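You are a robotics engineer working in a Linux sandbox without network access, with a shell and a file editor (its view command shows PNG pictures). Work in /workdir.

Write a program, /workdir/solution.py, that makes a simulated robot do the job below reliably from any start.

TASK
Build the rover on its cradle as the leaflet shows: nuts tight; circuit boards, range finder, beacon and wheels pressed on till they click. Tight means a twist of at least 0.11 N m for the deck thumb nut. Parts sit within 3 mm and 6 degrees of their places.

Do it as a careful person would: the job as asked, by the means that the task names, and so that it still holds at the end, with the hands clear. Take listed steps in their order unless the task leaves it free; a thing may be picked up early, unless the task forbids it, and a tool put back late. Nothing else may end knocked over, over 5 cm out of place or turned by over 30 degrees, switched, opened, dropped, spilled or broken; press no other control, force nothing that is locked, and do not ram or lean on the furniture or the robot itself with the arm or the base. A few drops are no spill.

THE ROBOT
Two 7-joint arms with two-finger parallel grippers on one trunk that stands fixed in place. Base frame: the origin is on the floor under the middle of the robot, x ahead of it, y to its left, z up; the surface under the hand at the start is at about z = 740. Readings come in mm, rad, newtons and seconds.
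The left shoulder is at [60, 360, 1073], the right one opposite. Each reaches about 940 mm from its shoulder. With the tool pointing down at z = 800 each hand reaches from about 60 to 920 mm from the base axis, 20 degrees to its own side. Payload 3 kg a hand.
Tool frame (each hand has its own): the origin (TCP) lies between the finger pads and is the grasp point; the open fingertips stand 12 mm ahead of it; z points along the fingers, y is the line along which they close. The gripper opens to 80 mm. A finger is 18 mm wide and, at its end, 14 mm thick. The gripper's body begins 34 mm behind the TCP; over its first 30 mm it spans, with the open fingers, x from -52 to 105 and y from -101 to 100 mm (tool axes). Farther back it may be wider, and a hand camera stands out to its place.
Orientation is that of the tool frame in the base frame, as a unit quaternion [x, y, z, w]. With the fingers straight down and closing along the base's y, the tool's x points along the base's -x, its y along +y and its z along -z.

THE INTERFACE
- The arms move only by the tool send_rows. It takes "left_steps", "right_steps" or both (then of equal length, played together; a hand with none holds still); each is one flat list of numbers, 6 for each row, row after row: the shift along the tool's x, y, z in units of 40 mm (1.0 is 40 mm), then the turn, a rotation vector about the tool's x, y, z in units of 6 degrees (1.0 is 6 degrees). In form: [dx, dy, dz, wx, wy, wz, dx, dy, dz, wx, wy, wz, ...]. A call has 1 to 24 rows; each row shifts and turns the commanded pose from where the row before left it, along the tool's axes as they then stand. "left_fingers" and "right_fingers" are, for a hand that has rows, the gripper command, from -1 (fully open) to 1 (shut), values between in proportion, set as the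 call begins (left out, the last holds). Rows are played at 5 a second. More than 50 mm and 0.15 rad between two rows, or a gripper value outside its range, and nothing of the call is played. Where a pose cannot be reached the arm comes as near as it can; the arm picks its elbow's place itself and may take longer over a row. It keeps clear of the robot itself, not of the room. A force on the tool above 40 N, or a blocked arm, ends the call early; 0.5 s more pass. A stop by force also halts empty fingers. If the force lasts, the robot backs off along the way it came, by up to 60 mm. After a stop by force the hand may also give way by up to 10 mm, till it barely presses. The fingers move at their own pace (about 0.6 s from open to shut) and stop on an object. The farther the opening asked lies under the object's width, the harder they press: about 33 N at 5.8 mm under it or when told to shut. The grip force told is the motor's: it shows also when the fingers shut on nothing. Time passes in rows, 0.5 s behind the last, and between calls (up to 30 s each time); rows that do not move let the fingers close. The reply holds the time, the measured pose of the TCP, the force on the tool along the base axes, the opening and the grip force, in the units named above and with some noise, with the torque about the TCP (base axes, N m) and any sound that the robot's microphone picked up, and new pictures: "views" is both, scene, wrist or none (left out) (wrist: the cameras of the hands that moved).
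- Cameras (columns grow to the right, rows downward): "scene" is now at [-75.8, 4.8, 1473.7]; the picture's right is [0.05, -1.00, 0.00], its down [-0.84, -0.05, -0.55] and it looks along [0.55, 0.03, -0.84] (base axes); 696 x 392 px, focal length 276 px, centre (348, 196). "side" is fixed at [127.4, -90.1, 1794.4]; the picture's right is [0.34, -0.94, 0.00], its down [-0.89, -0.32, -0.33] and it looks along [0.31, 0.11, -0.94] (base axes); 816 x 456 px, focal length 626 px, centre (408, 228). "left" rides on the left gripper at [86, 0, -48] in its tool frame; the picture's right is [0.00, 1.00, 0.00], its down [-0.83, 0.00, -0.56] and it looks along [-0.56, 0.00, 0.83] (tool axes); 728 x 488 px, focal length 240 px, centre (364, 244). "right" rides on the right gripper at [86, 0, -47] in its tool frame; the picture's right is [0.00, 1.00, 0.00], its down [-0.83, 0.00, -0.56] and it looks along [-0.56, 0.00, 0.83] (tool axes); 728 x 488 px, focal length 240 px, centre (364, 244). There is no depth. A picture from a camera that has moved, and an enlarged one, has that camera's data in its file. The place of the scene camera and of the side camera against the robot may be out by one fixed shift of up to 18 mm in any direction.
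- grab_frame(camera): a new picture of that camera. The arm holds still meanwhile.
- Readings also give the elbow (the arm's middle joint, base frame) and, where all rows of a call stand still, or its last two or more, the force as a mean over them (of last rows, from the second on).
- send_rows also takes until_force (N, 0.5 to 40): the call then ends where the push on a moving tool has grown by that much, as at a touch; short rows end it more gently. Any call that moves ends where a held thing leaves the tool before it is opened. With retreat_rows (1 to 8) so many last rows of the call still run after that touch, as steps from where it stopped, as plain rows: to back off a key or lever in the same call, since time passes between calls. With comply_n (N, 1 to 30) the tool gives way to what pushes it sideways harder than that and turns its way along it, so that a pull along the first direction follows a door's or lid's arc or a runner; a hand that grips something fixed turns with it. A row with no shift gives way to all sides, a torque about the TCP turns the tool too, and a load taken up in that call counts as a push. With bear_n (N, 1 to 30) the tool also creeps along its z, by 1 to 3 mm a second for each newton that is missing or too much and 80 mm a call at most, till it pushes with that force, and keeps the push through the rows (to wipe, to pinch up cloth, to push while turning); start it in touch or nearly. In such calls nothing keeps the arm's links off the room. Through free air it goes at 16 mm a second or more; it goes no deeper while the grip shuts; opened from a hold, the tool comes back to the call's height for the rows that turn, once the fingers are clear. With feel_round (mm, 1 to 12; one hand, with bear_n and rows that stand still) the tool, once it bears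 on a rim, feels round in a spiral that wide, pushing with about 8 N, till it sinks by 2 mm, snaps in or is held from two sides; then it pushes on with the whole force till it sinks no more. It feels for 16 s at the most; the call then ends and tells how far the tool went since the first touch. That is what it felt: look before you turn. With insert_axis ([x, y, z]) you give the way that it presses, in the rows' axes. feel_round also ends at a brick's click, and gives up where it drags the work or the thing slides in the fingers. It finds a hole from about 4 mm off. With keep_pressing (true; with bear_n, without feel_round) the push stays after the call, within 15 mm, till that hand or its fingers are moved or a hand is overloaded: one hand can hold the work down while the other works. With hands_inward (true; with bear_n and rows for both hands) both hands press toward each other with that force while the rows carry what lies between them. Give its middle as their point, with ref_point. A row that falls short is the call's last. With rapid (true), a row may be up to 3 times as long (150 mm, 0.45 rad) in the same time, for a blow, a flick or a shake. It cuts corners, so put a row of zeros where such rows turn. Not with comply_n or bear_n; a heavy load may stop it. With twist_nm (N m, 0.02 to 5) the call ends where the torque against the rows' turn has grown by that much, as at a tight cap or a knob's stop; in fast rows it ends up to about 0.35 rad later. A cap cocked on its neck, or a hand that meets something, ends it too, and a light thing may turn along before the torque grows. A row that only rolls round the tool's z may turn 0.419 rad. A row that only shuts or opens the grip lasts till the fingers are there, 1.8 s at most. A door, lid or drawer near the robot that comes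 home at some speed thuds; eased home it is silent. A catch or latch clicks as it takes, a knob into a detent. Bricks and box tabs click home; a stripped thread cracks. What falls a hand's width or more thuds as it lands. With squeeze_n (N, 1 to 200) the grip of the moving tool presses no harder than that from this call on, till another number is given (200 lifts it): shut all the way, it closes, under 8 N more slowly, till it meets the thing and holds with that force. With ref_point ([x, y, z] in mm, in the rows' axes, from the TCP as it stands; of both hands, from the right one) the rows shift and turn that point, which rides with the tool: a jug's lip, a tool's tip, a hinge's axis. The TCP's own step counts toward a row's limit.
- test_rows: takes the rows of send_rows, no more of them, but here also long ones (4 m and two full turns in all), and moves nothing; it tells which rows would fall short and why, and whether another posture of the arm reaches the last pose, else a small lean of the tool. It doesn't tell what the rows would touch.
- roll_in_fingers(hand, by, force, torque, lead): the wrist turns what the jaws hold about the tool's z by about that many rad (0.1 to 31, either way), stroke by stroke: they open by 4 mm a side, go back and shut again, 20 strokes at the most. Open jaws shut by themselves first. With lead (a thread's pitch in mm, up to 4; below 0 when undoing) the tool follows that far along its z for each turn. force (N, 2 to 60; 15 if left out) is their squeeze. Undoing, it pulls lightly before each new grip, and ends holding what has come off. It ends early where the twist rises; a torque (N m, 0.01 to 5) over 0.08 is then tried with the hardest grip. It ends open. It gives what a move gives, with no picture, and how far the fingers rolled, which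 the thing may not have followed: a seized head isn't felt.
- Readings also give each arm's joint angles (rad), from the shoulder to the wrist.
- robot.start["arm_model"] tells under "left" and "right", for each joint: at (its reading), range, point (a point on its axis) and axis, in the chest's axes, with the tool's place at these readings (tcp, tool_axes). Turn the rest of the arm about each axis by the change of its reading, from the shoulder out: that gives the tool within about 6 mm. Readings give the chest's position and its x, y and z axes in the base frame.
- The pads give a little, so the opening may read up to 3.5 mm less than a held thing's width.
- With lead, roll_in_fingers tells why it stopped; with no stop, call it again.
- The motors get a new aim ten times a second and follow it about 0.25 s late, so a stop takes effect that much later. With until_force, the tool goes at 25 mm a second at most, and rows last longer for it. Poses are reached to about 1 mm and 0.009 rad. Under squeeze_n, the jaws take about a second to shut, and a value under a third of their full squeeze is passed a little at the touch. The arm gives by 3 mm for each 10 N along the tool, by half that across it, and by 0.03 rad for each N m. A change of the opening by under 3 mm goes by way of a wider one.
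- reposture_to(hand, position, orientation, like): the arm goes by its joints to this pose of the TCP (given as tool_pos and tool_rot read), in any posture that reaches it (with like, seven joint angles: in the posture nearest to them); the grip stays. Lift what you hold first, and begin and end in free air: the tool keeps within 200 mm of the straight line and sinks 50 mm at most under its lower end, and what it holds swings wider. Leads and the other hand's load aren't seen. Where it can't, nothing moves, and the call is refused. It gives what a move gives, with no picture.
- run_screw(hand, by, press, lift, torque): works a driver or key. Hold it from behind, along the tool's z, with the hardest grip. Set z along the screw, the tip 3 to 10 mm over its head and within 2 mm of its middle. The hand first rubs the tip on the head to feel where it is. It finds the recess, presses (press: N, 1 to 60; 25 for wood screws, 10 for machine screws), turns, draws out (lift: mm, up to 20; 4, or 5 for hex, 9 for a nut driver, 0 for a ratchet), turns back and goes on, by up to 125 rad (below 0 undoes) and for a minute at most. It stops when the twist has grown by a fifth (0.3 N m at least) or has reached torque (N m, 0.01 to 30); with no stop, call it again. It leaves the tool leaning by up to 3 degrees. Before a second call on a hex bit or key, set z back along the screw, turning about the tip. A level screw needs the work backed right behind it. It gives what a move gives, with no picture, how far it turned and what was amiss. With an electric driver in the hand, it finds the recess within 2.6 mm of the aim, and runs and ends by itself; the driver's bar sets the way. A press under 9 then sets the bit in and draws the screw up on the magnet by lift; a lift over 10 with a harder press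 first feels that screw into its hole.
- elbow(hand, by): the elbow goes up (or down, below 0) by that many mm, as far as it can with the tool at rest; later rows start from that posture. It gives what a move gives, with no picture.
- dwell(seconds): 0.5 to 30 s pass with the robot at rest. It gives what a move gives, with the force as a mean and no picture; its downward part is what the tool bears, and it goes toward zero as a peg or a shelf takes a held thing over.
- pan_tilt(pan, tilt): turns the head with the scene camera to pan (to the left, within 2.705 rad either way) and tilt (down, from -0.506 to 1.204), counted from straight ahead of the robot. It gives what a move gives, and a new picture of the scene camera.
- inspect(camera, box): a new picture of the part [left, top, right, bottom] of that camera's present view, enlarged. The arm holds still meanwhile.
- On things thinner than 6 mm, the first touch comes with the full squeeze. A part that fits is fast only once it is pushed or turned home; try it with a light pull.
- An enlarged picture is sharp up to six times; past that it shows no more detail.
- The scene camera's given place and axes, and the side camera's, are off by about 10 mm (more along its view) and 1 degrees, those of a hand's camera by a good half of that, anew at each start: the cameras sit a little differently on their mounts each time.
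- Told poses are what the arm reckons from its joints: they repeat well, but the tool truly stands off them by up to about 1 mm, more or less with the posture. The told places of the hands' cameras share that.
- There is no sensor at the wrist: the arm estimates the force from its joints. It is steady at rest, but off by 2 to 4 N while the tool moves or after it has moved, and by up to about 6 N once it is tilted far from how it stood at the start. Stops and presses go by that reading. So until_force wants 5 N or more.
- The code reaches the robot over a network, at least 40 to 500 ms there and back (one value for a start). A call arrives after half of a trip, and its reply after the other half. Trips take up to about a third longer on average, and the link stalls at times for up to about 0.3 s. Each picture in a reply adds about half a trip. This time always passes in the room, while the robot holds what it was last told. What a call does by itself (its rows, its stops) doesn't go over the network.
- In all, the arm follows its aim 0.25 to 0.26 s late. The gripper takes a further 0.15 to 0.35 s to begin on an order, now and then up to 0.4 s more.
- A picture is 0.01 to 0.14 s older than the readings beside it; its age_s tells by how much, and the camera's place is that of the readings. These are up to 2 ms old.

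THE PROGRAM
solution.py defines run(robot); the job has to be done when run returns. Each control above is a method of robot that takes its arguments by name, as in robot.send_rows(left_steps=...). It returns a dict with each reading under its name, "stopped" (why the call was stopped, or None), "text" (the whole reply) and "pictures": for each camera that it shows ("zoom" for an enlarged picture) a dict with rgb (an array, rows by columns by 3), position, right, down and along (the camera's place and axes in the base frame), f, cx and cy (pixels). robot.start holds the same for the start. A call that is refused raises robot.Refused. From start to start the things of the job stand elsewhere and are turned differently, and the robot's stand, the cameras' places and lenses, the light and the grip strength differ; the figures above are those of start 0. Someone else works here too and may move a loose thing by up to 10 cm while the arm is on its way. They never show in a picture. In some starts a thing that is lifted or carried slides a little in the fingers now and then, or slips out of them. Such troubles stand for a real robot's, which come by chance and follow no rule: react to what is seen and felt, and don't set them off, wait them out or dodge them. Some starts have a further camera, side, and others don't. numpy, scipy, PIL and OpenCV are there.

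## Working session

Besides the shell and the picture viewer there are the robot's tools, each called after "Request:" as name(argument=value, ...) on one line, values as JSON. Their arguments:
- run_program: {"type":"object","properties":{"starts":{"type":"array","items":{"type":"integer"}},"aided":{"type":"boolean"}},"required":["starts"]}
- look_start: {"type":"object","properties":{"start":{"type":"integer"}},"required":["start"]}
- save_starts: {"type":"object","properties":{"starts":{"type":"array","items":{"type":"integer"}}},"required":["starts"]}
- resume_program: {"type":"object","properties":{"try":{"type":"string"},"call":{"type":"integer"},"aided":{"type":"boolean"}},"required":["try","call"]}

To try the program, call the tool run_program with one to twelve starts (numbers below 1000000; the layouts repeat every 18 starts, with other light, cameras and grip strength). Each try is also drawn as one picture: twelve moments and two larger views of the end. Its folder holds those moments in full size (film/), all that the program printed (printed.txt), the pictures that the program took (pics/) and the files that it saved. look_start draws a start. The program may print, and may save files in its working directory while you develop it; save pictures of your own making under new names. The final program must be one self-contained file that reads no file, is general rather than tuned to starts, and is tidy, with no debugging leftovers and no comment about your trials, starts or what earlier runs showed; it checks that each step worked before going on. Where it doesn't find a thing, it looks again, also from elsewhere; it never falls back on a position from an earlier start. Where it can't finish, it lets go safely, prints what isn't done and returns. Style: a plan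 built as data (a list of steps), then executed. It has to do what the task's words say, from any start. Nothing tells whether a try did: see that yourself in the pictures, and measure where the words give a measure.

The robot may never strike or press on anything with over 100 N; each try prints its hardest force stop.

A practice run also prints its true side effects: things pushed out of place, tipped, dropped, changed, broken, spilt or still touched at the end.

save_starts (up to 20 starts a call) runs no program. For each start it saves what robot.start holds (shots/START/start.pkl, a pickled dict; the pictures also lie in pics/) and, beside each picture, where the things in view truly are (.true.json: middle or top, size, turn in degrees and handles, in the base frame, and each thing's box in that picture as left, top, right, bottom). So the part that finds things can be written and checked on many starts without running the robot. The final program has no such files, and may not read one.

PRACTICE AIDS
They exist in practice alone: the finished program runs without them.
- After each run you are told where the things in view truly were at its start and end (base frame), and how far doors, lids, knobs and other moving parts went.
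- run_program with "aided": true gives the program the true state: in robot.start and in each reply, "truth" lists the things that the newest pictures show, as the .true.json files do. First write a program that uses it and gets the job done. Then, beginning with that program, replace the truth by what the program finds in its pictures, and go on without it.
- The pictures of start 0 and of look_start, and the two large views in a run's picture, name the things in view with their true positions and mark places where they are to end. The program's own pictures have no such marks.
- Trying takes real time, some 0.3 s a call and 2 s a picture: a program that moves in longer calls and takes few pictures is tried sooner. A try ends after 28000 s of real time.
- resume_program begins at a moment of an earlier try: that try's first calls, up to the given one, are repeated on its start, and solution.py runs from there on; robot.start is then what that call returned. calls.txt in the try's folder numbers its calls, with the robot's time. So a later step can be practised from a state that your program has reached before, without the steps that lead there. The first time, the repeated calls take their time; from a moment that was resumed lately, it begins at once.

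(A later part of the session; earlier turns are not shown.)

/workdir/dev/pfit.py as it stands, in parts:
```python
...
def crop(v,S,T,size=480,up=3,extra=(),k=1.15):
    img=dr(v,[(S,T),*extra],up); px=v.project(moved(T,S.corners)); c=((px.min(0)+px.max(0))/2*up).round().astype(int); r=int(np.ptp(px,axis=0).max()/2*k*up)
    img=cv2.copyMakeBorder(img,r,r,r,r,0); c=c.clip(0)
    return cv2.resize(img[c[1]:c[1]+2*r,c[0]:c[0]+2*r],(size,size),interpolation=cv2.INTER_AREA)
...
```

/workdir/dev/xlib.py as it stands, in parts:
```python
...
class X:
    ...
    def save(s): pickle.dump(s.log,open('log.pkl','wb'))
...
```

```bash
cd /workdir; for s in 152 159 160; do echo ---- $s; awk '/=== left wheel/,0' runs/019_start$s/log.txt | grep "===\|TROUBLE\|plan \|wheel side\|heard\|DROP\|spot wheel" | cut -c1-200; done; grep -h "wheel side" runs/019_*/log.txt | cut -c1-150 | head -50
```

```text
---- 152
=== left wheel after call 398 real 3017s cpu 84s
   plan left wheel direct=True c=0.4 w=59 take [640.36 104.29 779.71] [180.   -0.2  89.9] leave [625.77  16.58 789.08] [-179.7   -0.6   89.8] q=[ 0.55  0.75 -0.    1.73 -0.01  0.67 -1.02] 0.1s
   plan right wheel direct=True c=0.9 w=59 take [ 641.13 -203.92  779.66] [180.   -9.8  89.9] leave [625.77  17.1  789.04] [179.7  -9.4 -90.2] q=[ 0.61  0.83 -0.    1.55 -0.17  0.87 -0.84] 0.2s
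   spot wheel v[402] | 0.55 [635.1   98.58 778.76] [ 89.9 -89.    0.3]
   wheel side kept eye 0.51
   plan left wheel direct=True c=0.1 w=59 take [635.08 102.58 779.66] [180.    0.   90.3] leave [625.77  16.58 789.08] [-179.7   -0.6   89.8] q=[ 0.55  0.75 -0.    1.73 -0.01  0.67 -1.02] 0.1s
   DROPPED [-40, 30, 20]
   !! TROUBLE the part has slipped out
   spot wheel v[420]
   spot wheel v[421]
   !! TROUBLE the part is not where it was
   spot wheel v[426, 427] | 0.56 [593.45 169.83 760.12] [-0.1 -1.5 -1.5] | 0.47 [ 636.71 -201.42  778.44] [109.6 -89.4 -19.2]
   plan left wheel direct=False c=2.4 w=59 take [595.69 170.37 766.05] [-180.   -50.  -166.5] leave [517.61  92.3  779.08] [180.  40.  45.] q=[ 0.36  0.63  0.    2.    0.77  1.   -2.58] 0.5s
   plan right wheel direct=True c=0.8 w=59 take [ 636.74 -205.95  779.74] [180.  -10.2  90.4] leave [625.51  17.6  789.66] [179.8  -9.2 -90.1] q=[ 0.61  0.83 -0.    1.56 -0.17  0.86 -0.84] 0.2s
   spot wheel v[440] | 0.51 [ 636.83 -201.14  778.19] [-84.9 -89.1 175.2]
   wheel side kept eye -0.38
   plan right wheel direct=True c=0.6 w=59 take [ 636.86 -205.66  779.75] [180.   -9.9  90.3] leave [625.51  17.6  789.66] [179.8  -9.2 -90.1] q=[ 0.61  0.83 -0.    1.56 -0.17  0.86 -0.84] 0.2s
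#460 1500s send_r r 8 {'until_force': 8} -> [626.1, 16.1, 790.1] F[0.5, 4.3, -0.9] T[-0.01, 0.0, 0.01] w59.1 g26.8 heard: snap KEY heard
=== right wheel after call 464 real 3244s cpu 100s
   plan left wheel direct=False c=2.2 w=59 take [595.69 170.37 766.05] [-180.   -50.  -166.5] leave [ 571.12 -287.81  778.99] [180.  40. 135.] q=[ 0.84  1.15 -0.    1.26 -0.75  0.05  0.79] 0.4s
   spot wheel v[468] | 0.58 [593.68 170.   757.49] [ 0.5 -1.4  0.6]
   wheel side kept eye -1.0
   plan left wheel direct=False c=2.4 w=59 take [595.85 170.56 762.07] [-180.   -50.  -166.4] leave [ 571.12 -287.81  778.99] [180.  40. 135.] q=[ 0.84  1.15 -0.    1.26 -0.75  0.05  0.79] 0.4s
   plan right wheel direct=True c=0.4 w=59 take [ 577.64 -294.75  779.7 ] [180.    0.  -44.8] leave [ 625.4  -120.52  789.28] [-179.9   -0.1  -90.1] q=[ 0.4   0.63 -0.    1.96 -0.    0.55 -1.17] 0.2s
   spot wheel v[486] | 0.65 [ 577.35 -289.61  777.84] [ 88.8 -88.9  46.2]
   wheel side kept eye 0.5
   plan right wheel direct=True c=0.1 w=59 take [ 580.18 -292.44  779.7 ] [180.  -0. -45.] leave [ 625.4  -120.52  789.28] [-179.9   -0.1  -90.1] q=[ 0.4   0.63 -0.    1.96 -0.    0.55 -1.17] 0.1s
   DROPPED seat
   !! TROUBLE the part has slipped out
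   spot wheel v[505] | 0.51 [ 623.07 -129.82  778.34] [-91.4 -87.2 179.3]
   wheel side kept eye 0.56
   plan left wheel direct=True c=1.2 w=59 take [ 622.9  -134.59  779.6 ] [180.  -15.1  87.9] leave [ 625.4  -121.3   789.18] [179.9 -14.9  89.9] q=[ 0.75  1.13 -0.    0.99 -0.2   1.21 -0.73] 0.4s
   spot wheel v[509] | 0.51 [ 623.12 -128.4   779.08] [ 78.8 -88.5   9.1]
   wheel side kept eye -0.35
   plan left wheel direct=True c=0.9 w=59 take [ 622.95 -133.15  779.65] [180.  -14.7  87.8] leave [ 625.4  -121.3   789.18] [179.9 -14.9  89.9] q=[ 0.75  1.13 -0.    0.99 -0.2   1.21 -0.73] 0.3s
#528 1603s send_r l 8 {'until_force': 8} -> [626.3, -119.3, 790.4] F[-0.4, -3.3, 0.6] T[-0.34, -0.2, -0.11] w59.1 g26.8 heard: snap KEY heard
=== end real 3453s cpu 109s
---- 159
=== left wheel after call 413 real 2824s cpu 97s
   plan left wheel direct=True c=0.4 w=59 take [641.74 153.71 780.78] [180.   -0.4  89.8] leave [631.3   65.84 790.07] [-179.9   -0.4   90. ] q=[ 0.48  0.7  -0.    1.83 -0.01  0.62 -1.09] 0.1s
   plan right wheel direct=True c=1.1 w=59 take [ 641.72 -154.33  784.32] [180.  -10.4  90.1] leave [631.3   66.36 790.03] [179.9  -9.6 -90. ] q=[ 0.67  0.93 -0.    1.35 -0.16  0.96 -0.81] 0.3s
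   spot wheel v[417] | 0.55 [641.38 147.33 778.97] [ 67.3 -89.8  22.8]
   wheel side kept eye 0.51
   plan left wheel direct=True c=0.1 w=59 take [641.37 151.34 780.7 ] [180.    0.1  90.1] leave [631.3   65.84 790.07] [-179.9   -0.4   90. ] q=[ 0.48  0.7  -0.    1.83 -0.01  0.62 -1.09] 0.1s
   DROPPED seat
   !! TROUBLE the part has slipped out
   spot wheel v[436] | 0.50 [631.2   75.22 779.05] [ 84.6 -88.9   5.8]
   wheel side kept eye 0.57
   plan right wheel direct=True c=1.0 w=59 take [631.16  80.01 780.6 ] [180.  -15.1 -89.6] leave [631.3   66.61 789.98] [179.9 -14.6 -90. ] q=[ 0.68  0.98 -0.    1.27 -0.22  1.07 -0.76] 0.3s
   plan left wheel direct=False c=0.7 w=59 take [ 641.72 -145.81  784.43] [180.   -0.4  90.1] leave [520.34 141.26 780.69] [180.   0.  90.] q=[ 0.44  0.46  0.    2.34 -0.    0.35 -1.13] 1.0s
   spot wheel v[440] | 0.56 [631.62  74.41 779.96] [121.9 -89.2 -31.5]
   wheel side kept eye -0.34
   plan right wheel direct=True c=0.7 w=59 take [631.59  79.15 780.68] [180.  -14.6 -89.6] leave [631.3   66.61 789.98] [179.9 -14.6 -90. ] q=[ 0.68  0.98 -0.    1.27 -0.22  1.07 -0.76] 0.2s
#459 1509s send_r r 8 {'until_force': 8} -> [631.7, 63.7, 792.7] F[0.7, 4.1, -0.4] T[0.06, 0.21, -0.06] w59.1 g29.6 heard: snap KEY heard
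=== right wheel after call 463 real 2992s cpu 104s
   plan right wheel direct=True c=0.3 w=59 take [ 641.72 -153.81  784.37] [180.    0.4 -89.9] leave [631.94 -71.59 790.01] [180.   -0.4 -88.9] q=[ 0.47  0.69 -0.    1.84 -0.01  0.62 -1.11] 0.2s
   spot wheel v[467] | 0.55 [ 641.94 -154.09  779.4 ] [124.9 -89.2 -35. ]
   wheel side kept eye 0.47
   plan right wheel direct=True c=0.1 w=59 take [ 641.93 -158.12  780.55] [-180.     0.4  -90.1] leave [631.94 -71.59 790.01] [180.   -0.4 -88.9] q=[ 0.47  0.69 -0.    1.84 -0.01  0.62 -1.11] 0.1s
   DROPPED [0, -6, 10]
   !! TROUBLE the part has slipped out
   spot wheel v[485] | 0.50 [ 634.32 -122.15  763.72] [-12.1   0.2   1. ]
   wheel side FLIP eye -0.86
   plan right wheel direct=True c=2.1 w=59 take [ 634.82 -122.66  768.28] [176.5  28.3 -76.8] leave [631.99 -73.89 788.96] [-179.9  -49.6   91. ] q=[0.32 0.72 0.   1.87 1.37 0.84 0.74] 0.3s
   spot wheel v[489] | 0.57 [ 634.79 -122.53  763.99] [-12.6   0.9   5. ]
   wheel side kept eye 0.59
   plan right wheel direct=True c=1.8 w=59 take [ 635.36 -123.12  768.58] [176.3  27.7 -76.3] leave [631.99 -73.89 788.96] [-179.9  -49.6   91. ] q=[0.32 0.72 0.   1.87 1.37 0.84 0.74] 0.3s
#507 1597s send_r r 8 {'until_force': 8} -> [631.9, -72.3, 789.4] F[0.6, -1.9, 0.5] T[-0.02, -0.23, -0.19] w59.1 g30.0 heard: snap KEY heard
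=== end real 3206s cpu 110s
---- 160
=== left wheel after call 489 real 3540s cpu 119s
   plan left wheel direct=True c=0.4 w=59 take [639.33 101.84 784.06] [180.    0.3  89.7] leave [624.11  12.23 788.98] [180.    0.2  89.5] q=[ 0.55  0.74  0.    1.74  0.    0.65 -1.03] 0.1s
   plan right wheel direct=True c=0.9 w=59 take [ 638.39 -204.87  779.96] [180.   -9.7  90. ] leave [624.11  12.75 788.94] [-180.   -10.2  -90.5] q=[ 0.61  0.82 -0.    1.57 -0.19  0.86 -0.82] 0.2s
   spot wheel v[493] | 0.57 [635.68  95.86 779.45] [ 85.4 -88.5   4.4]
   wheel side kept eye 0.48
   plan left wheel direct=True c=0.1 w=59 take [635.69  99.87 779.95] [180.    0.1  89.8] leave [624.11  12.23 788.98] [180.    0.2  89.5] q=[ 0.55  0.74  0.    1.74  0.    0.65 -1.03] 0.1s
   DROPPED [0, 0, 0]
   !! TROUBLE the part has slipped out
   spot wheel v[511]
   spot wheel v[512] | 0.42 [634.39 122.63 764.21] [-13.1   0.1   0. ]
   wheel side FLIP eye 0.95
   plan left wheel direct=False c=2.0 w=59 take [633.75 121.62 770.32] [175.5 -42.2  78.2] leave [517.89  89.18 779.4 ] [180.  35.  45.] q=[ 0.4   0.6   0.    2.04  0.74  0.91 -2.54] 0.6s
   plan right wheel direct=True c=0.9 w=59 take [ 638.39 -204.87  779.96] [180.   -9.7  90. ] leave [624.11  12.75 788.94] [-180.   -10.2  -90.5] q=[ 0.61  0.82 -0.    1.57 -0.19  0.86 -0.82] 0.2s
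   spot wheel v[516] | 0.52 [ 632.94 -203.52  778.43] [ 98.5 -89.   -8.5]
   wheel side kept eye -0.39
   plan right wheel direct=True c=0.6 w=59 take [ 632.93 -208.05  779.9 ] [-180.   -10.1   89.9] leave [624.11  12.75 788.94] [-180.   -10.2  -90.5] q=[ 0.61  0.82 -0.    1.57 -0.19  0.86 -0.82] 0.2s
#536 1704s send_r r 8 {'until_force': 8} -> [624.6, 13.0, 790.6] F[-0.7, 5.2, -0.1] T[-0.3, -0.03, 0.11] w58.7 g43.8 heard: snap KEY heard
=== right wheel after call 540 real 3709s cpu 125s
   plan right wheel direct=False c=1.9 w=59 take [633.18 122.92 770.78] [-169.8   25.3 -130.1] leave [ 585.77 -335.    778.54] [180. -55. 180.] q=[0.04 1.   0.   1.33 0.03 1.77 0.03] 0.4s
   spot wheel v[544] | 0.54 [633.07 122.67 763.63] [-13.8   1.6   5.7]
   wheel side kept eye -0.67
   plan right wheel direct=False c=2.6 w=59 take [632.86 121.71 768.21] [-180.   -36.1   89.3] leave [ 579.31 -340.93  779.12] [-180.   40.  -90.] q=[-0.12  0.56  0.    2.15  1.02  0.85 -2.55] 0.4s
   spot wheel v[546] | 0.56 [633.56 124.05 763.99] [-12.2   0.1   1.1]
   wheel side kept eye -1.0
   plan right wheel direct=False c=2.3 w=59 take [633.62 122.57 768.33] [180.  -35.8  90.5] leave [ 579.31 -340.93  779.12] [-180.   40.  -90.] q=[-0.12  0.56  0.    2.15  1.02  0.85 -2.55] 0.4s
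   plan right wheel direct=True c=0.7 w=59 take [ 579.18 -332.07  779.83] [180.    0.1  89.9] leave [ 622.89 -123.6   789.16] [179.8  -0.2 -90.6] q=[ 0.4   0.63 -0.    1.96 -0.    0.56 -1.16] 0.2s
   spot wheel v[563] | 0.61 [ 578.94 -333.81  778.18] [ 99.7 -88.9  -9.5]
   wheel side kept eye 0.47
   plan right wheel direct=True c=0.4 w=59 take [ 578.93 -329.84  779.86] [180.   -0.2  90.2] leave [ 622.89 -123.6   789.16] [179.8  -0.2 -90.6] q=[ 0.4   0.63 -0.    1.96 -0.    0.56 -1.16] 0.1s
   DROPPED [-15, 10, 20]
   !! TROUBLE the part has slipped out
   spot wheel v[581]
   spot wheel v[582]
   !! TROUBLE the part is not where it was
   spot wheel v[587, 588] | 0.44 [ 564.66 -323.86  779.22] [-117.   -88.7 -152.7]
   plan right wheel direct=True c=1.1 w=59 take [ 564.68 -327.89  780.53] [180.    0.6 -89.7] leave [ 623.96 -123.47  791.18] [179.6   0.  -90.7] q=[ 0.4   0.63  0.    1.96  0.01  0.56 -1.17] 0.6s
   spot wheel v[601] | 0.64 [ 564.69 -326.19  778.49] [-79.  -89.  169.1]
   wheel side FLIP eye 0.48
   plan right wheel direct=True c=1.3 w=59 take [ 564.68 -321.65  780.45] [180.  -10.2 -89.9] leave [ 623.96 -123.99  791.13] [-179.6  -10.    89.2] q=[0.38 0.61 0.   2.   0.35 0.49 1.66] 0.5s
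#619 1847s send_r r 8 {'until_force': 8} -> [623.0, -122.0, 790.7] F[1.5, -2.7, 1.9] T[0.13, -0.05, 0.16] w58.9 g44.4 heard: snap STOP<row 8 (right hand): the force on the tool changed by as much as w
=== end real 3979s cpu 143s
   wheel side kept eye -0.46
   wheel side kept eye 0.47
   wheel side kept eye 0.49
   wheel side kept eye 0.57
   wheel side kept eye 0.52
   wheel side kept eye -0.0
   wheel side kept eye -0.42
   wheel side kept eye 0.51
   wheel side kept eye -0.38
   wheel side kept eye -1.0
   wheel side kept eye 0.5
   wheel side kept eye 0.56
   wheel side kept eye -0.35
   wheel side kept eye 0.46
   wheel side kept eye 0.5
   wheel side kept eye 0.52
   wheel side kept eye -0.48
   wheel side kept eye 0.53
   wheel side kept eye 0.48
   wheel side kept eye 0.47
   wheel side kept eye 0.51
   wheel side kept eye 0.57
   wheel side kept eye -0.34
   wheel side kept eye 0.47
   wheel side FLIP eye -0.86
   wheel side kept eye 0.59
   wheel side kept eye 0.48
   wheel side FLIP eye 0.95
   wheel side kept eye -0.39
   wheel side kept eye -0.67
   wheel side kept eye -1.0
   wheel side kept eye 0.47
   wheel side FLIP eye 0.48
   wheel side kept eye -0.48
   wheel side kept eye 0.5
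```

```bash
cd /workdir; python - <<'E'
from PIL import Image, ImageDraw
import glob
im=Image.open('/workdir/runs/019_start152/film.png'); print(im.size)
E
cat dev/hook.py
```

```text
(1280, 1000)


# ============================ DEV HOOK ============================
import os, pickle, time, traceback, json
np.set_printoptions(precision=2, suppress=True, linewidth=200)
CFG = json.load(open('/workdir/dev/cfg.json'))
CFG = {**CFG, **CFG.get('per', {}).get(os.getcwd().split('start')[-1], {})}
_LOG = open('log.txt', 'w'); _N = [0]; _T0 = time.time(); _B = [None]
def log(*a):
    print(*a, file=_LOG, flush=True)
def pstr(T): return f"{T[:3,3]} {Rotation.from_matrix(T[:3,:3]).as_euler('xyz',degrees=True).round(1)}"
def tstr(a, b):
    t = twist_between(a, b); return f"{t[:3]} {np.degrees(t[3:]).round(1)}"
_ROUTINE = ('clock', 'left', 'right', 'chest', 'head')
_call = Link.call
def call(self, control, **k):
    _N[0] += 1
    try: r = _call(self, control, **k)
    except Trouble as e:
        log(f'#{_N[0]} {control} REFUSED {e}'); raise
    if control in ('inspect', 'grab_frame'): return r
    h = k.get('hand') or ('left' if 'left_steps' in k else 'right')
    o = {a: (np.round(b, 2).tolist() if not isinstance(b, (str, bool)) else b) for a, b in k.items() if not a.endswith('_steps') and a not in ('hand', 'like', 'orientation', 'position')}
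    extra = [l[:150] for l in r['text'].split('\n') if l.strip() and not l.startswith(_ROUTINE) and not l.startswith('stopped')]
    n = len(k.get(h + '_steps', [])) // 6
    log(f"#{_N[0]} {r['clock']:.0f}s {control[:6]} {h[0]} {n or ''} {o or ''} -> {r[h+'_tool_pos']} F{r[h+'_contact_force']} T{r[h+'_wrist_torque']} w{r[h+'_gripper_width']} g{r[h+'_grasp_force']}", *extra, *([f"STOP<{r['stopped'].split('; the commanded')[0].replace('stopped in ','')[:170]}>"] if r['stopped'] else []),
        *[f'KEY {a}' for a, b in r.items() if not a.startswith(_ROUTINE + ('stopped', 'the ')) and a not in ('text', 'stopped', 'pictures')])
    return r
Link.call = call
_glide = Arm.glide
def glide(self, pose, *a, **k):
    r = _glide(self, pose, *a, **k); log('      miss', tstr(pose, self.pose)); return r
Arm.glide = glide
_alook = Arm.look
_VIEWS = []
def alook(self, *a, **k):
    v = _alook(self, *a, **k); v.n = _N[0]; v.drawn = {}; _VIEWS.append(v)
    os.makedirs('my', exist_ok=True)
    pickle.dump(dict(f=v.f, cx=v.centre[0] + .5, cy=v.centre[1] + .5, tool=v.tool, opening=v.opening, arm=self.name, mount=self.mount, light=self.light, scene=_dump_scene()), open(f'my/{v.n:04d}.pkl', 'wb'))
    cv2.imwrite(f'my/{v.n:04d}.png', v.rgb[..., ::-1], [cv2.IMWRITE_PNG_COMPRESSION, 1])
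    return v
Arm.look = alook
def _flush():
    for v in _VIEWS: pickle.dump(v.drawn, open(f'my/{v.n:04d}.fit', 'wb'))
    _VIEWS.clear()
def _key(t):
    for n, x in _B[0].scene.rover.items():
        if x is t: return n
    return t.kind.name
_refit = Scene.refit
def refit(self, views, thing, *a, **k):
    p = thing.pose; s = _refit(self, views, thing, *a, **k)
    log(f'   refit {_key(thing)} v{[v.n for v in views]} s={s:.2f} d={tstr(p, thing.pose)}')
    for v in views: v.drawn[_key(thing)] = (thing.kind.name, thing.pose)
    return s
Scene.refit = refit
_fit = fit; _SUP = [0]
def fit(*a, **k):
    r = _fit(*a, **k); _SUP[0] = r[1]; return r
_rr = Scene.refit_rover
def rr(self, views, *a, **k):
    p = self.rover['chassis'].pose; s = _rr(self, views, *a, **k)
    log(f"   rover v{[v.n for v in views]} s={_SUP[0]:.2f}{'' if s else ' NO'} d={tstr(p, self.rover['chassis'].pose)} at {pstr(self.rover['chassis'].pose)}")
    for v in views:
        for n, t in self.rover.items(): v.drawn[n] = (t.kind.name, t.pose)
    return s
Scene.refit_rover = rr
_spot = Scene.spot
def spot(self, views, kind, *a, **k):
    f = _spot(self, views, kind, *a, **k)
    log(f'   spot {kind.name} v{[v.n for v in views][:2]}', *[f'| {m:.2f} {pstr(p)}' for m, p in f])
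    for v in views:
        for i, (m, p) in enumerate(f): v.drawn[f'{kind.name}{i}'] = (kind.name, p)
    return f
Scene.spot = spot
_plan = Builder.plan
def plan(self, step, thing, *a):
    t = time.process_time(); m = _plan(self, step, thing, *a)
    if not m: log('   plan NONE', thing.kind.name, pstr(thing.pose)); return m
    log(f'   plan {m.arm.name} {thing.kind.name} direct={m.direct} c={m.taking:.1f} w={m.width} take {pstr(m.start @ m.grip)} leave {pstr(m.goal @ m.grip)} q={m.goal_joints} {time.process_time()-t:.1f}s')
    return m
Builder.plan = plan
_short = Builder.short; _S = [0]
def short(self, step):
    s = _short(self, step); (s != _S[0]) and log(f'   short {s:.2f} off {tstr(self.tool_at(step, s), self.move.arm.pose)}'); _S[0] = s; return s
Builder.short = short
_line_up = Builder.line_up; _OFF = set()
def line_up(self, step):
    _line_up(self, step)
    for w, d in CFG.get('offset', {}).items():
        if w in step.name and step.name not in _OFF:
            _OFF.add(step.name); log('   FORCED OFFSET', d); self.move.grip = self.move.grip @ shift(*d); self.move.arm.glide(self.tool_at(step, step.depth + 4))
Builder.line_up = line_up
_tinit = Trouble.__init__
def tinit(self, *a):
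    log('   !! TROUBLE', *a); print(_N[0], str(a[0])[-48:], end='; '); _tinit(self, *a)
Trouble.__init__ = tinit
def _dump_scene():
    s = _B[0] and _B[0].scene
    return s and dict(bench=s.bench, leaflet=s.leaflet, rover={n: (t.kind.name, t.pose) for n, t in s.rover.items()}, loose=[(t.kind.name, t.pose) for t in s.loose])
def _load_scene(d):
    s = Scene(d['bench']); s.leaflet = d['leaflet']; K = dict(KINDS, chassis=FRAME)
    s.rover = {n: Thing(K[k], frame(p[:3, 3], Rotation.from_matrix(p[:3, :3]).as_matrix())) for n, (k, p) in d['rover'].items()}; s.loose = [Thing(K[k], p) for k, p in d['loose']]
    return s
def topple(self, step, up):
    kind = step.kind
    def plan(step, thing, *a):
        self.scene.settle(thing); relief = Relief(self.scene, [thing])
        spots, costs = free_spots(relief, self.scene, thing, self.arms[int(self.seat(step)[1, 3] < 0)], 40)
        goals = np.array([shift(*s) @ kind.resting(turn(Z, y) @ (UPRIGHT if up else UPSIDE_DOWN)) for s in spots for y in range(0, 360, 45)])
        return choose_move(self.arms, relief, kind, thing.pose @ kind.spins, goals, LEANS, np.repeat(costs, 8))
    self.plan = plan
    self.pick(step); self.set_down(self.move.goal, self.move.goal_joints); del self.plan
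    log('   TOPPLED', up, pstr(self.move.goal)); self.survey()
_insert = Builder.insert; _DROPPED = set()
def insert(self, step):
    if step.name in CFG.get('drop', {}) and step.name not in _DROPPED:
        _DROPPED.add(step.name); arm = self.move.arm; d = CFG['drop'][step.name]
        if d == 'seat': self.travel(arm, raised(self.tool_at(step, step.depth + 5), 45), self.move.goal_joints)
        else: arm.glide(shift(*d) @ arm.pose)
        log('   DROPPED', d); arm.jaws(80); arm.jaws(0)
    _insert(self, step)
Builder.insert = insert
_wwr = wrong_way_round
def wrong_way_round(view, wheel):
    r = _wwr(view, wheel); log('   wheel side', 'FLIP' if r else 'kept', 'eye', unit(moved(inverse(wheel), view.camera[:3, 3]))[2].round(2)); return r
_fit_part = Builder.fit_part
def fit_part(self, step):
    if step.name in self.scene.rover or any(w in step.name for w in CFG.get('skip', ())): return
    _flush()
    log(f'=== {step.name} after call {_N[0]} real {time.time()-_T0:.0f}s cpu {time.process_time():.0f}s')
    st = dict(self.link.readings); st['pictures'] = {a.name: a.lens for a in self.arms}
    pickle.dump(dict(scene=_dump_scene(), start=st, arms=[(a.mount, a.light) for a in self.arms]), open(f'state_{_N[0]}.pkl', 'wb'))
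    if step.name == CFG.get('stop'): raise SystemError('stop')
    if step.name in CFG.get('topple', {}): topple(self, step, CFG['topple'][step.name])
    _fit_part(self, step)
    if step.name in self.scene.rover:
        p = self.scene.rover[step.name].pose; log('   SEATED', tstr(step.kind.aligned(self.seat(step), p), p))
Builder.fit_part = fit_part
_binit = Builder.__init__
def binit(self, robot):
    _B[0] = self
    if robot.start['clock'] < 1: return _binit(self, robot)
    d = pickle.load(open(f"/workdir/runs/{CFG['try']}/state_{CFG.get('state', CFG['call'])}.pkl", 'rb')); _N[0] = CFG['call']
    now = dict(robot.start); robot.start = d['start']; _binit(self, robot)
    self.link.readings.update({k: v for k, v in now.items() if k != 'pictures'})
    self.scene = _load_scene(d['scene'])
    for a, (m, l) in zip(self.arms, d['arms']): a.mount, a.light = m, l
    self.find_bench = lambda: None
    first = self.survey
    def survey(*a, **k): self.survey = first
    self.survey = survey
Builder.__init__ = binit
_run = run
def run(robot):
    try:
        if CFG.get('exp'): exec(open('/workdir/dev/' + CFG['exp']).read(), dict(globals(), b=Builder(robot), robot=robot))
        else: _run(robot)
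    except Exception as e:
        log(traceback.format_exc()); print('EXC', repr(e)[:80], 'call', _N[0])
    _flush(); log(f'=== end real {time.time()-_T0:.0f}s cpu {time.process_time():.0f}s')
```

```bash
cd /workdir; python - <<'E'
from PIL import Image
o=Image.new('RGB',(1280,1200))
for i,s in enumerate((152,159,160)):
    im=Image.open(f'/workdir/runs/019_start{s}/film.png'); o.paste(im.crop((0,600,1280,1000)),(0,400*i))
o.save('/workdir/v/f.png')
E
```

```text
(no output)
```

View /workdir/v/f.png

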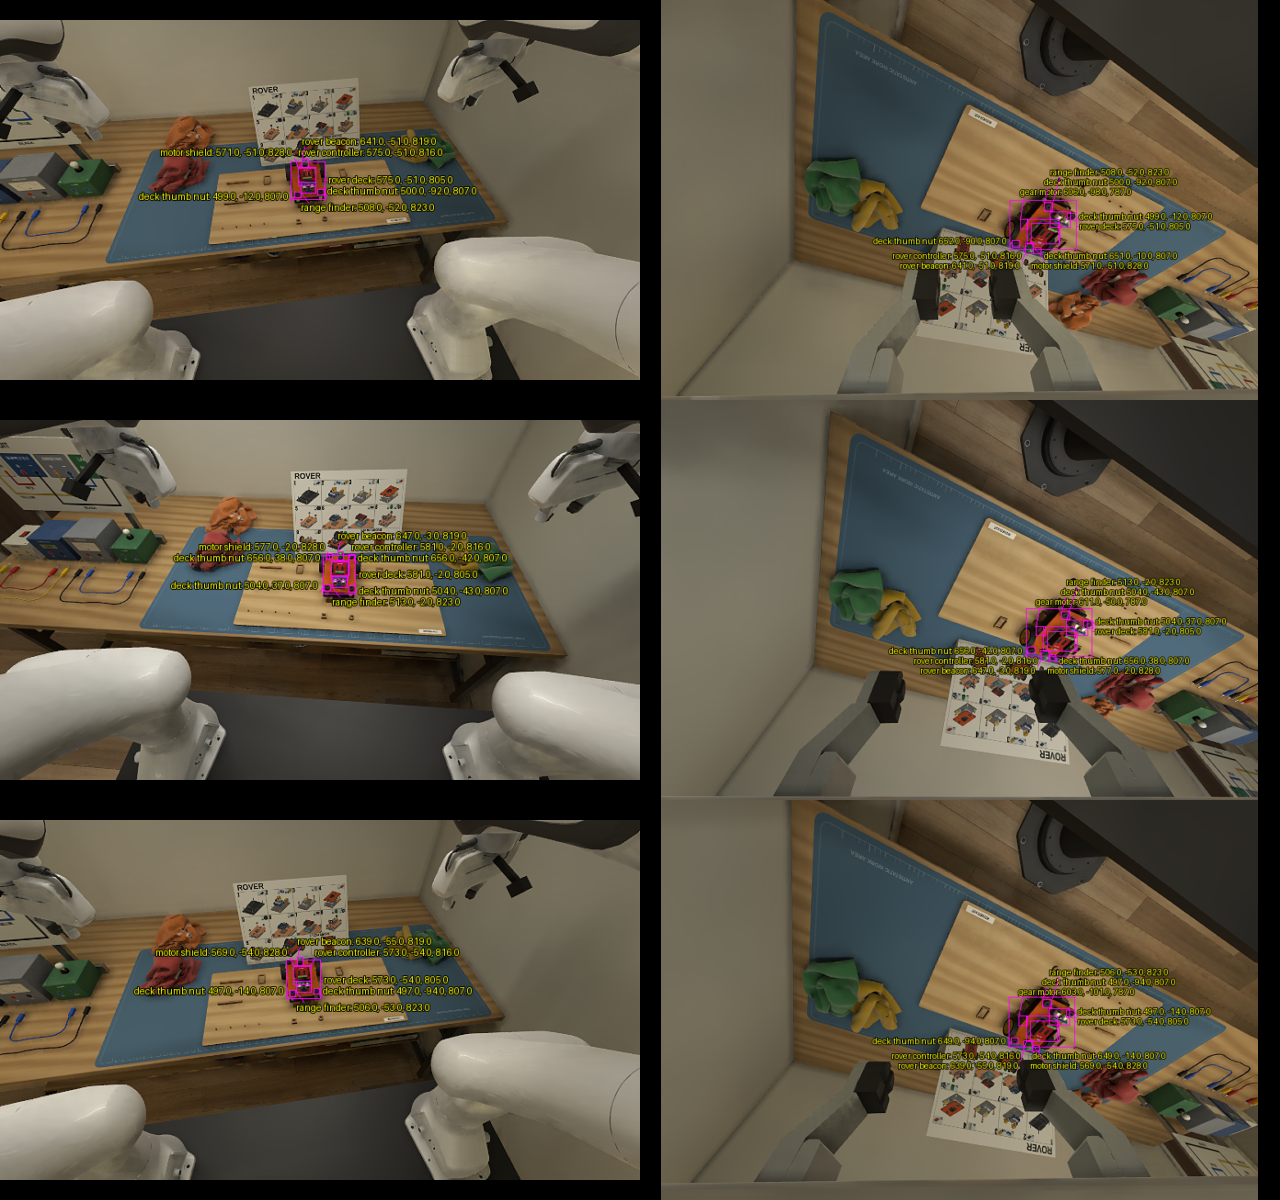

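```bash
cd /workdir; head -c 3500 v/rand1.txt; echo; for f in runs/01[6-9]_*/log.txt; do awk -v f=$f '/^===/{s=$0} /rover v.* NO /{print f, s, $0}' $f | sed 's/after call.*cpu [0-9]*s//' | cut -c6-90; done | uniq
```

```text
100 ok [ 630. -150.] picks 20 22s
101 FAIL [ 530. -150.] picks 19 143s 
   FAIL front right nut no grip is within reach at [ 71. -71. -18.] abs [ 601. -221.  758.] t90 z0 near [('wheel', 82)] picks []
102 ok [580.   0.] picks 18 21s
103 ok [580.   0.] picks 27 55s 
   rear right nut picks ['nut', 'nut', 'nut', 'nut', 'nut'] [] 
   front right nut picks ['nut', 'nut', 'nut', 'nut', 'nut'] []
104 ok [ 630. -150.] picks 20 22s
105 ok [530. -50.] picks 22 35s
106 ok [ 580. -150.] picks 20 26s
107 ok [480. -50.] picks 20 30s
108 ok [ 480. -150.] picks 19 28s
109 FAIL [580. -50.] picks 20 77s 
   FAIL front right spacer no grip is within reach at [ 37. -70. -22.] abs [ 617. -120.  754.] t90 z0 near [('wheel', 86)] picks []
110 ok [ 580. -150.] picks 21 27s
111 ok [580.   0.] picks 20 26s
112 ok [480.   0.] picks 21 54s
113 ok [530.   0.] picks 21 55s 
   shield picks ['shield'] ['!no grip is within reach']
114 ok [480. -50.] picks 21 28s
115 ok [630. -50.] picks 19 22s
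116 ok [530.   0.] picks 21 33s 
   range finder picks ['finder', 'finder', 'finder', 'finder'] []
117 ok [ 480. -150.] picks 21 42s
118 ok [ 530. -150.] picks 21 25s
119 ok [ 580. -150.] picks 20 20s
120 ok [ 530. -150.] picks 22 28s
121 ok [530. -50.] picks 18 17s
122 ok [ 680. -150.] picks 19 18s
123 ok [480. -50.] picks 20 31s
124 ok [ 680. -150.] picks 20 14s
125 ok [ 580. -150.] picks 20 17s
Traceback (most recent call last):
  File "/workdir/dev/t_rand.py", line 68, in <module>
    try: B.fit_part(st)
         ~~~~~~~~~~^^^^
  File "/workdir/src/g_job.py", line 466, in fit_part
    self.pick(step)
    ~~~~~~~~~^^^^^^
  File "/workdir/dev/t_rand.py", line 33, in pick
    _pk(self,step); m=self.move; PICKS.append(self.held.kind.name)
    ~~~^^^^^^^^^^^
  File "/workdir/src/g_job.py", line 257, in pick
    thing, self.move = self.choose(step)
                       ~~~~~~~~~~~^^^^^^
  File "/workdir/src/g_job.py", line 163, in choose
    options = [(thing, move) for thing in wanted if (move := self.plan(step, thing))]
                                                             ~~~~~~~~~^^^^^^^^^^^^^
  File "/workdir/src/g_job.py", line 203, in plan
    move = choose_move(self.arms, relief, kind, starts, goals, LEANS, np.repeat(costs, len(ways)))
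  File "/workdir/src/f_plan.py", line 156, in choose_move
    takes, leaves = starts @ grips[:, None], goals @ grips[:, None]
                                             ~~~~~~^~~~~~~~~~~~~~~~
ValueError: matmul: Input operand 1 has a mismatch in its core dimension 0, with gufunc signature (n?,k),(k,m?)->(n?,m?) (size 4 is different from 0)

016_start112/log.txt === deck     rover v[162] s=0.00 NO d=[0. 0. 0.] [0. 0. 0.] at [
016_start112/log.txt === deck     rover v[162, 164] s=0.00 NO d=[0. 0. 0.] [0. 0. 0.]
016_start112/log.txt === deck     rover v[169] s=0.19 NO d=[0. 0. 0.] [0. 0. 0.] at [
016_start112/log.txt === deck     rover v[169] s=0.18 NO d=[0. 0. 0.] [0. 0. 0.] at [
016_start113/log.txt === deck     rover v[164] s=0.00 NO d=[0. 0. 0.] [0. 0. 0.] at [
016_start113/log.txt === deck     rover v[164, 166] s=0.00 NO d=[0. 0. 0.] [0. 0. 0.]
016_start115/log.txt === deck     rover v[122] s=0.00 NO d=[0. 0. 0.] [0. 0. 0.] at [
016_start115/log.txt === deck     rover v[122, 124] s=0.00 NO d=[0. 0. 0.] [0. 0. 0.]
016_start116/log.txt === deck     rover v[126] s=0.00 NO d=[0. 0. 0.] [0. 0. 0.] at [
016_start116/log.txt === deck     rover v[126, 128] s=0.00 NO d=[0. 0. 0.] [0. 0. 0.]
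017_start112/log.txt === deck     rover v[163] s=0.00 NO d=[0. 0. 0.] [0. 0. 0.] at [
017_start112/log.txt === deck     rover v[163, 165] s=0.00 NO d=[0. 0. 0.] [0. 0. 0.]
017_start113/log.txt === deck     rover v[160] s=0.00 NO d=[0. 0. 0.] [0. 0. 0.] at [
017_start113/log.txt === deck     rover v[160, 162] s=0.00 NO d=[0. 0. 0.] [0. 0. 0.]
017_start114/log.txt === front right spacer     rover v[149, 156] s=0.00 NO d=[0. 0. 
017_start117/log.txt === right wheel     rover v[291, 298] s=0.23 NO d=[0. 0. 0.] [0.
017_start117/log.txt === right wheel     rover v[311, 318] s=0.25 NO d=[0. 0. 0.] [0.
017_start117/log.txt === right wheel     rover v[331, 338] s=0.22 NO d=[0. 0. 0.] [0.
017_start117/log.txt === right wheel     rover v[351, 358] s=0.24 NO d=[0. 0. 0.] [0.
018_start121/log.txt === deck     rover v[188] s=0.00 NO d=[0. 0. 0.] [0. 0. 0.] at [
018_start121/log.txt === deck     rover v[188, 190] s=0.00 NO d=[0. 0. 0.] [0. 0. 0.]
018_start121/log.txt === deck     rover v[196] s=0.00 NO d=[0. 0. 0.] [0. 0. 0.] at [
018_start121/log.txt === deck     rover v[196, 198] s=0.00 NO d=[0. 0. 0.] [0. 0. 0.]
018_start129/log.txt === deck     rover v[204] s=0.00 NO d=[0. 0. 0.] [0. 0. 0.] at [
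018_start129/log.txt === deck     rover v[204, 206] s=0.00 NO d=[0. 0. 0.] [0. 0. 0.]
018_start133/log.txt === deck     rover v[191] s=0.00 NO d=[0. 0. 0.] [0. 0. 0.] at [
018_start133/log.txt === deck     rover v[191, 193] s=0.00 NO d=[0. 0. 0.] [0. 0. 0.]
018_start134/log.txt === deck     rover v[213] s=0.00 NO d=[0. 0. 0.] [0. 0. 0.] at [
018_start134/log.txt === deck     rover v[213, 215] s=0.00 NO d=[0. 0. 0.] [0. 0. 0.]
019_start145/log.txt     rover v[14, 21] s=0.23 NO d=[0. 0. 0.] [0. 0. 0.] at [686.86
019_start145/log.txt === battery     rover v[38] s=0.24 NO d=[0. 0. 0.] [0. 0. 0.] at
019_start146/log.txt === beacon     rover v[377, 384] s=0.23 NO d=[0. 0. 0.] [0. 0. 0
019_start146/log.txt === beacon     rover v[475, 482] s=0.00 NO d=[0. 0. 0.] [0. 0. 0
019_start146/log.txt === beacon     rover v[517, 524] s=0.00 NO d=[0. 0. 0.] [0. 0. 0
019_start146/log.txt === beacon     rover v[559, 566] s=0.23 NO d=[0. 0. 0.] [0. 0. 0
019_start146/log.txt === beacon     rover v[615, 622] s=0.23 NO d=[0. 0. 0.] [0. 0. 0
019_start146/log.txt === beacon     rover v[839, 846] s=0.00 NO d=[0. 0. 0.] [0. 0. 0
019_start146/log.txt === beacon     rover v[895, 902] s=0.25 NO d=[0. 0. 0.] [0. 0. 0
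019_start146/log.txt === beacon     rover v[937, 944] s=0.00 NO d=[0. 0. 0.] [0. 0. 0
019_start147/log.txt === left motor     rover v[76] s=0.09 NO d=[0. 0. 0.] [0. 0. 0.]
019_start147/log.txt === left motor     rover v[76, 78] s=0.06 NO d=[0. 0. 0.] [0. 0.
019_start147/log.txt === left motor     rover v[85, 93] s=0.01 NO d=[0. 0. 0.] [0. 0.
019_start151/log.txt === deck     rover v[186] s=0.00 NO d=[0. 0. 0.] [0. 0. 0.] at [
019_start151/log.txt === deck     rover v[186, 188] s=0.00 NO d=[0. 0. 0.] [0. 0. 0.]
019_start152/log.txt === deck     rover v[191] s=0.00 NO d=[0. 0. 0.] [0. 0. 0.] at [
019_start152/log.txt === deck     rover v[191, 193] s=0.00 NO d=[0. 0. 0.] [0. 0. 0.]
019_start154/log.txt === deck     rover v[205] s=0.00 NO d=[0. 0. 0.] [0. 0. 0.] at [
019_start154/log.txt === deck     rover v[205, 207] s=0.00 NO d=[0. 0. 0.] [0. 0. 0.]
```

```bash
cd /workdir; sed -n 7,66p runs/019_start145/log.txt | grep -v miss | cut -c1-200; python dev/ov.py 019_start145 11 12 14 21 38 40 -s 0.6
```

```text
#13 16s repost l   -> [657.2, 248.1, 1057.4] F[1.2, 0.6, 0.6] T[-0.13, 0.22, 0.03] w80.1 g0.0
#19 20s repost l   -> [399.9, 400.2, 1180.5] F[2.8, 0.3, -0.8] T[0.03, 0.24, 0.07] w80.1 g0.0
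#20 24s repost r   -> [656.7, -330.2, 1058.0] F[-0.8, 0.1, -0.9] T[-0.01, 0.06, -0.07] w79.6 g0.1
   rover v[14, 21] s=0.23 NO d=[0. 0. 0.] [0. 0. 0.] at [686.86 -40.97 761.99] [ 0.   0.  -0.1]
   spot deck v[15, 16] | 0.53 [689.93 211.07 755.13] [0.6 0.1 0. ]
   spot wheel v[15, 16] | 0.42 [741.73  98.33 774.38] [160.3 -89.8 -70.2] | 0.40 [ 741.54 -196.87  771.53] [-81.  -86.1 171.1]
   spot shield v[15, 16] | 0.36 [529.98 -89.7  744.32] [ -1.    1.2 -90.7]
   spot battery v[15, 16] | 0.72 [ 676.67 -254.97  745.62] [-0.3 -0.2 95.1]
   spot controller v[15, 16] | 0.46 [ 550.56 -466.91  733.36] [-1.1 -0.6  9.5]
   spot motor v[15, 16] | 0.49 [631.27  96.51 752.99] [-0.9 -3.4  0.9] | 0.46 [ 630.58 -195.88  755.26] [-179.2    1.1    0.2]
   spot beacon v[15, 16] | 0.44 [525.13 213.44 745.75] [165.5  87.1 160.6]
   spot finder v[15, 16] | 0.34 [582.9   39.2  740.45] [   0.4   -0.9 -174.8]
   spot nut v[15, 16] | 0.47 [ 631.37 -432.02  726.28] [-0.2  0.2  5.6] | 0.46 [ 472.21 -284.01  726.31] [ -0.8   0.4 -11.1] | 0.46 [ 749.25 -257.66  734.23] [-0.8  2.6 -1.3] | 0.40 [ 470.84 -204.77  
   spot spacer v[15, 16] | 0.53 [816.59   1.95 740.08] [-0.1  0.4  3.5] | 0.51 [481.77 333.39 737.09] [-0.5 -1.  -8.4] | 0.48 [454.75 -92.93 737.14] [-1.4 -0.2 -6.2] | 0.48 [539.78  97.54 745.07] [ 1.
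=== battery after call 25 real 168s cpu 22s
   plan right battery direct=True c=0.5 w=38 take [ 676.67 -254.97  766.12] [180.    0.    5.1] leave [649.86 -40.89 782.49] [-180.     0.   -90.1] q=[ 0.5   0.78  0.    1.7   0.    0.67 -1.07] 0.1s
#26 50s repost r   -> [676.8, -255.1, 875.7] F[0.0, -1.2, -0.9] T[0.04, 0.14, 0.0] w79.6 g0.0
#27 51s send_r r 1 {'right_fingers': -0.12} -> [676.8, -255.1, 875.7] F[-0.1, -1.1, -0.8] T[0.04, 0.15, 0.0] w44.7 g0.1
   spot battery v[28] | 0.51 [ 676.83 -256.73  746.96] [-4.5 -0.  95. ]
   plan right battery direct=True c=0.1 w=38 take [ 677.87 -256.75  768.24] [180.    0.    5.1] leave [649.86 -40.89 782.49] [-180.     0.   -90.1] q=[ 0.5   0.78  0.    1.7   0.    0.67 -1.07] 0.1s
#29 53s send_r r 3  -> [677.5, -257.0, 808.6] F[-1.7, -0.8, 1.1] T[0.0, -0.03, 0.01] w44.7 g0.0
   refit battery v[28, 30] s=0.60 d=[-0.15  0.05  0.31] [-0.1 -0.4 -0. ]
#31 54s send_r r 1  -> [677.9, -256.0, 790.5] F[-0.7, 0.3, -0.2] T[-0.13, 0.04, -0.06] w44.7 g0.1
#32 56s send_r r 1 {'until_force': 8} -> [678.0, -256.7, 769.0] F[0.2, -1.3, -0.4] T[0.03, 0.03, 0.0] w44.7 g0.0
#33 57s send_r r 1 {'right_fingers': 1.0} -> [677.9, -256.9, 769.1] F[-1.5, -1.1, 1.5] T[-0.07, -0.08, -0.02] w37.6 g21.5
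#34 58s send_r r 3  -> [678.0, -257.5, 828.4] F[2.1, -1.0, -3.4] T[-0.06, 0.4, 0.06] w37.6 g22.0
#35 60s repost r   -> [677.6, -257.2, 878.7] F[-1.0, 0.1, -1.5] T[-0.05, 0.0, -0.02] w37.6 g21.8
#36 63s repost r   -> [649.7, -40.8, 838.7] F[-0.8, -1.5, -0.5] T[0.14, 0.09, -0.15] w37.6 g22.4
#37 64s send_r r 1  -> [649.9, -41.0, 829.7] F[-0.4, -1.5, -1.0] T[0.16, 0.08, -0.04] w37.6 g22.5
   refit battery v[38] s=0.63 d=[ 0.01  0.71 -0.61] [-0.2 -0.2  0.2]
   refit battery v[38] s=0.63 d=[ 0.02  0.74 -0.64] [-0.2 -0.2  0.2]
   rover v[38] s=0.24 NO d=[0. 0. 0.] [0. 0. 0.] at [686.86 -40.97 761.99] [ 0.   0.  -0.1]
   rover v[38] s=0.58 d=[-6.86 -9.05 12.59] [-0.1 -0.   0.1] at [680.   -50.01 774.58] [-0.1 -0.   0. ]
   refit chassis v[38] s=0.64 d=[-0.03 -0.07  0.13] [-0.  0.  0.]
#39 66s send_r r 1  -> [643.6, -51.3, 809.0] F[1.0, -0.1, -2.5] T[-0.18, 0.17, -0.01] w37.6 g22.2
   refit battery v[40] s=0.66 d=[-0.12 -0.09  0.05] [-0.1  0.4 -0. ]
   refit battery v[40] s=0.66 d=[-0.12 -0.07  0.03] [-0.1  0.4 -0. ]
   rover v[38, 40] s=0.58 d=[ 0.01 -0.04  0.14] [-0.  0. -0.] at [679.98 -50.12 774.85] [-0.2 -0.  -0. ]
   refit chassis v[38, 40] s=0.62 d=[-0.01 -0.04  0.07] [-0. -0. -0.]
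#41 68s send_r r 1  -> [642.5, -51.0, 806.3] F[0.5, -0.5, -2.5] T[-0.15, 0.1, 0.07] w37.6 g21.8
#42 70s send_r r 7 {'until_force': 8} -> [643.3, -50.3, 797.2] F[1.6, -1.1, -0.5] T[-0.14, 0.29, 0.06] w37.6 g22.2 STOP<row 7 (right hand): the force on the tool changed by as much as was asked>
   short 0.68 off [ 0.33  0.63 -0.  ] [ 0.1 -0.2  0.1]
#43 72s send_r r 1 {'right_fingers': -0.07} -> [643.1, -50.7, 797.1] F[0.2, -0.7, -1.2] T[-0.13, 0.16, 0.05] w42.7 g0.0
#44 72s send_r r 2  -> [642.2, -50.9, 841.3] F[0.0, -0.8, -1.3] T[0.09, 0.13, -0.06] w42.7 g0.0
   rover v[45] s=0.62 d=[0.14 0.55 0.25] [ 0.1 -0.1  0. ] at [680.11 -49.62 775.16] [-0.2 -0.1  0. ]
   refit chassis v[45] s=0.66 d=[-0.01 -0.04  0.07] [-0. -0.  0.]
   refit battery v[45] s=0.70 d=[-0.13 -0.53  0.43] [-0.2  0.  -0.5]
#46 74s send_r r 1  -> [642.9, -50.6, 861.1] F[-0.6, -1.0, -1.5] T[0.15, 0.01, -0.22] w42.7 g0.0
   SEATED [-0.13 -0.53  0.43] [-0.2  0.  -0.5]
=== left motor after call 46 real 283s cpu 26s
```

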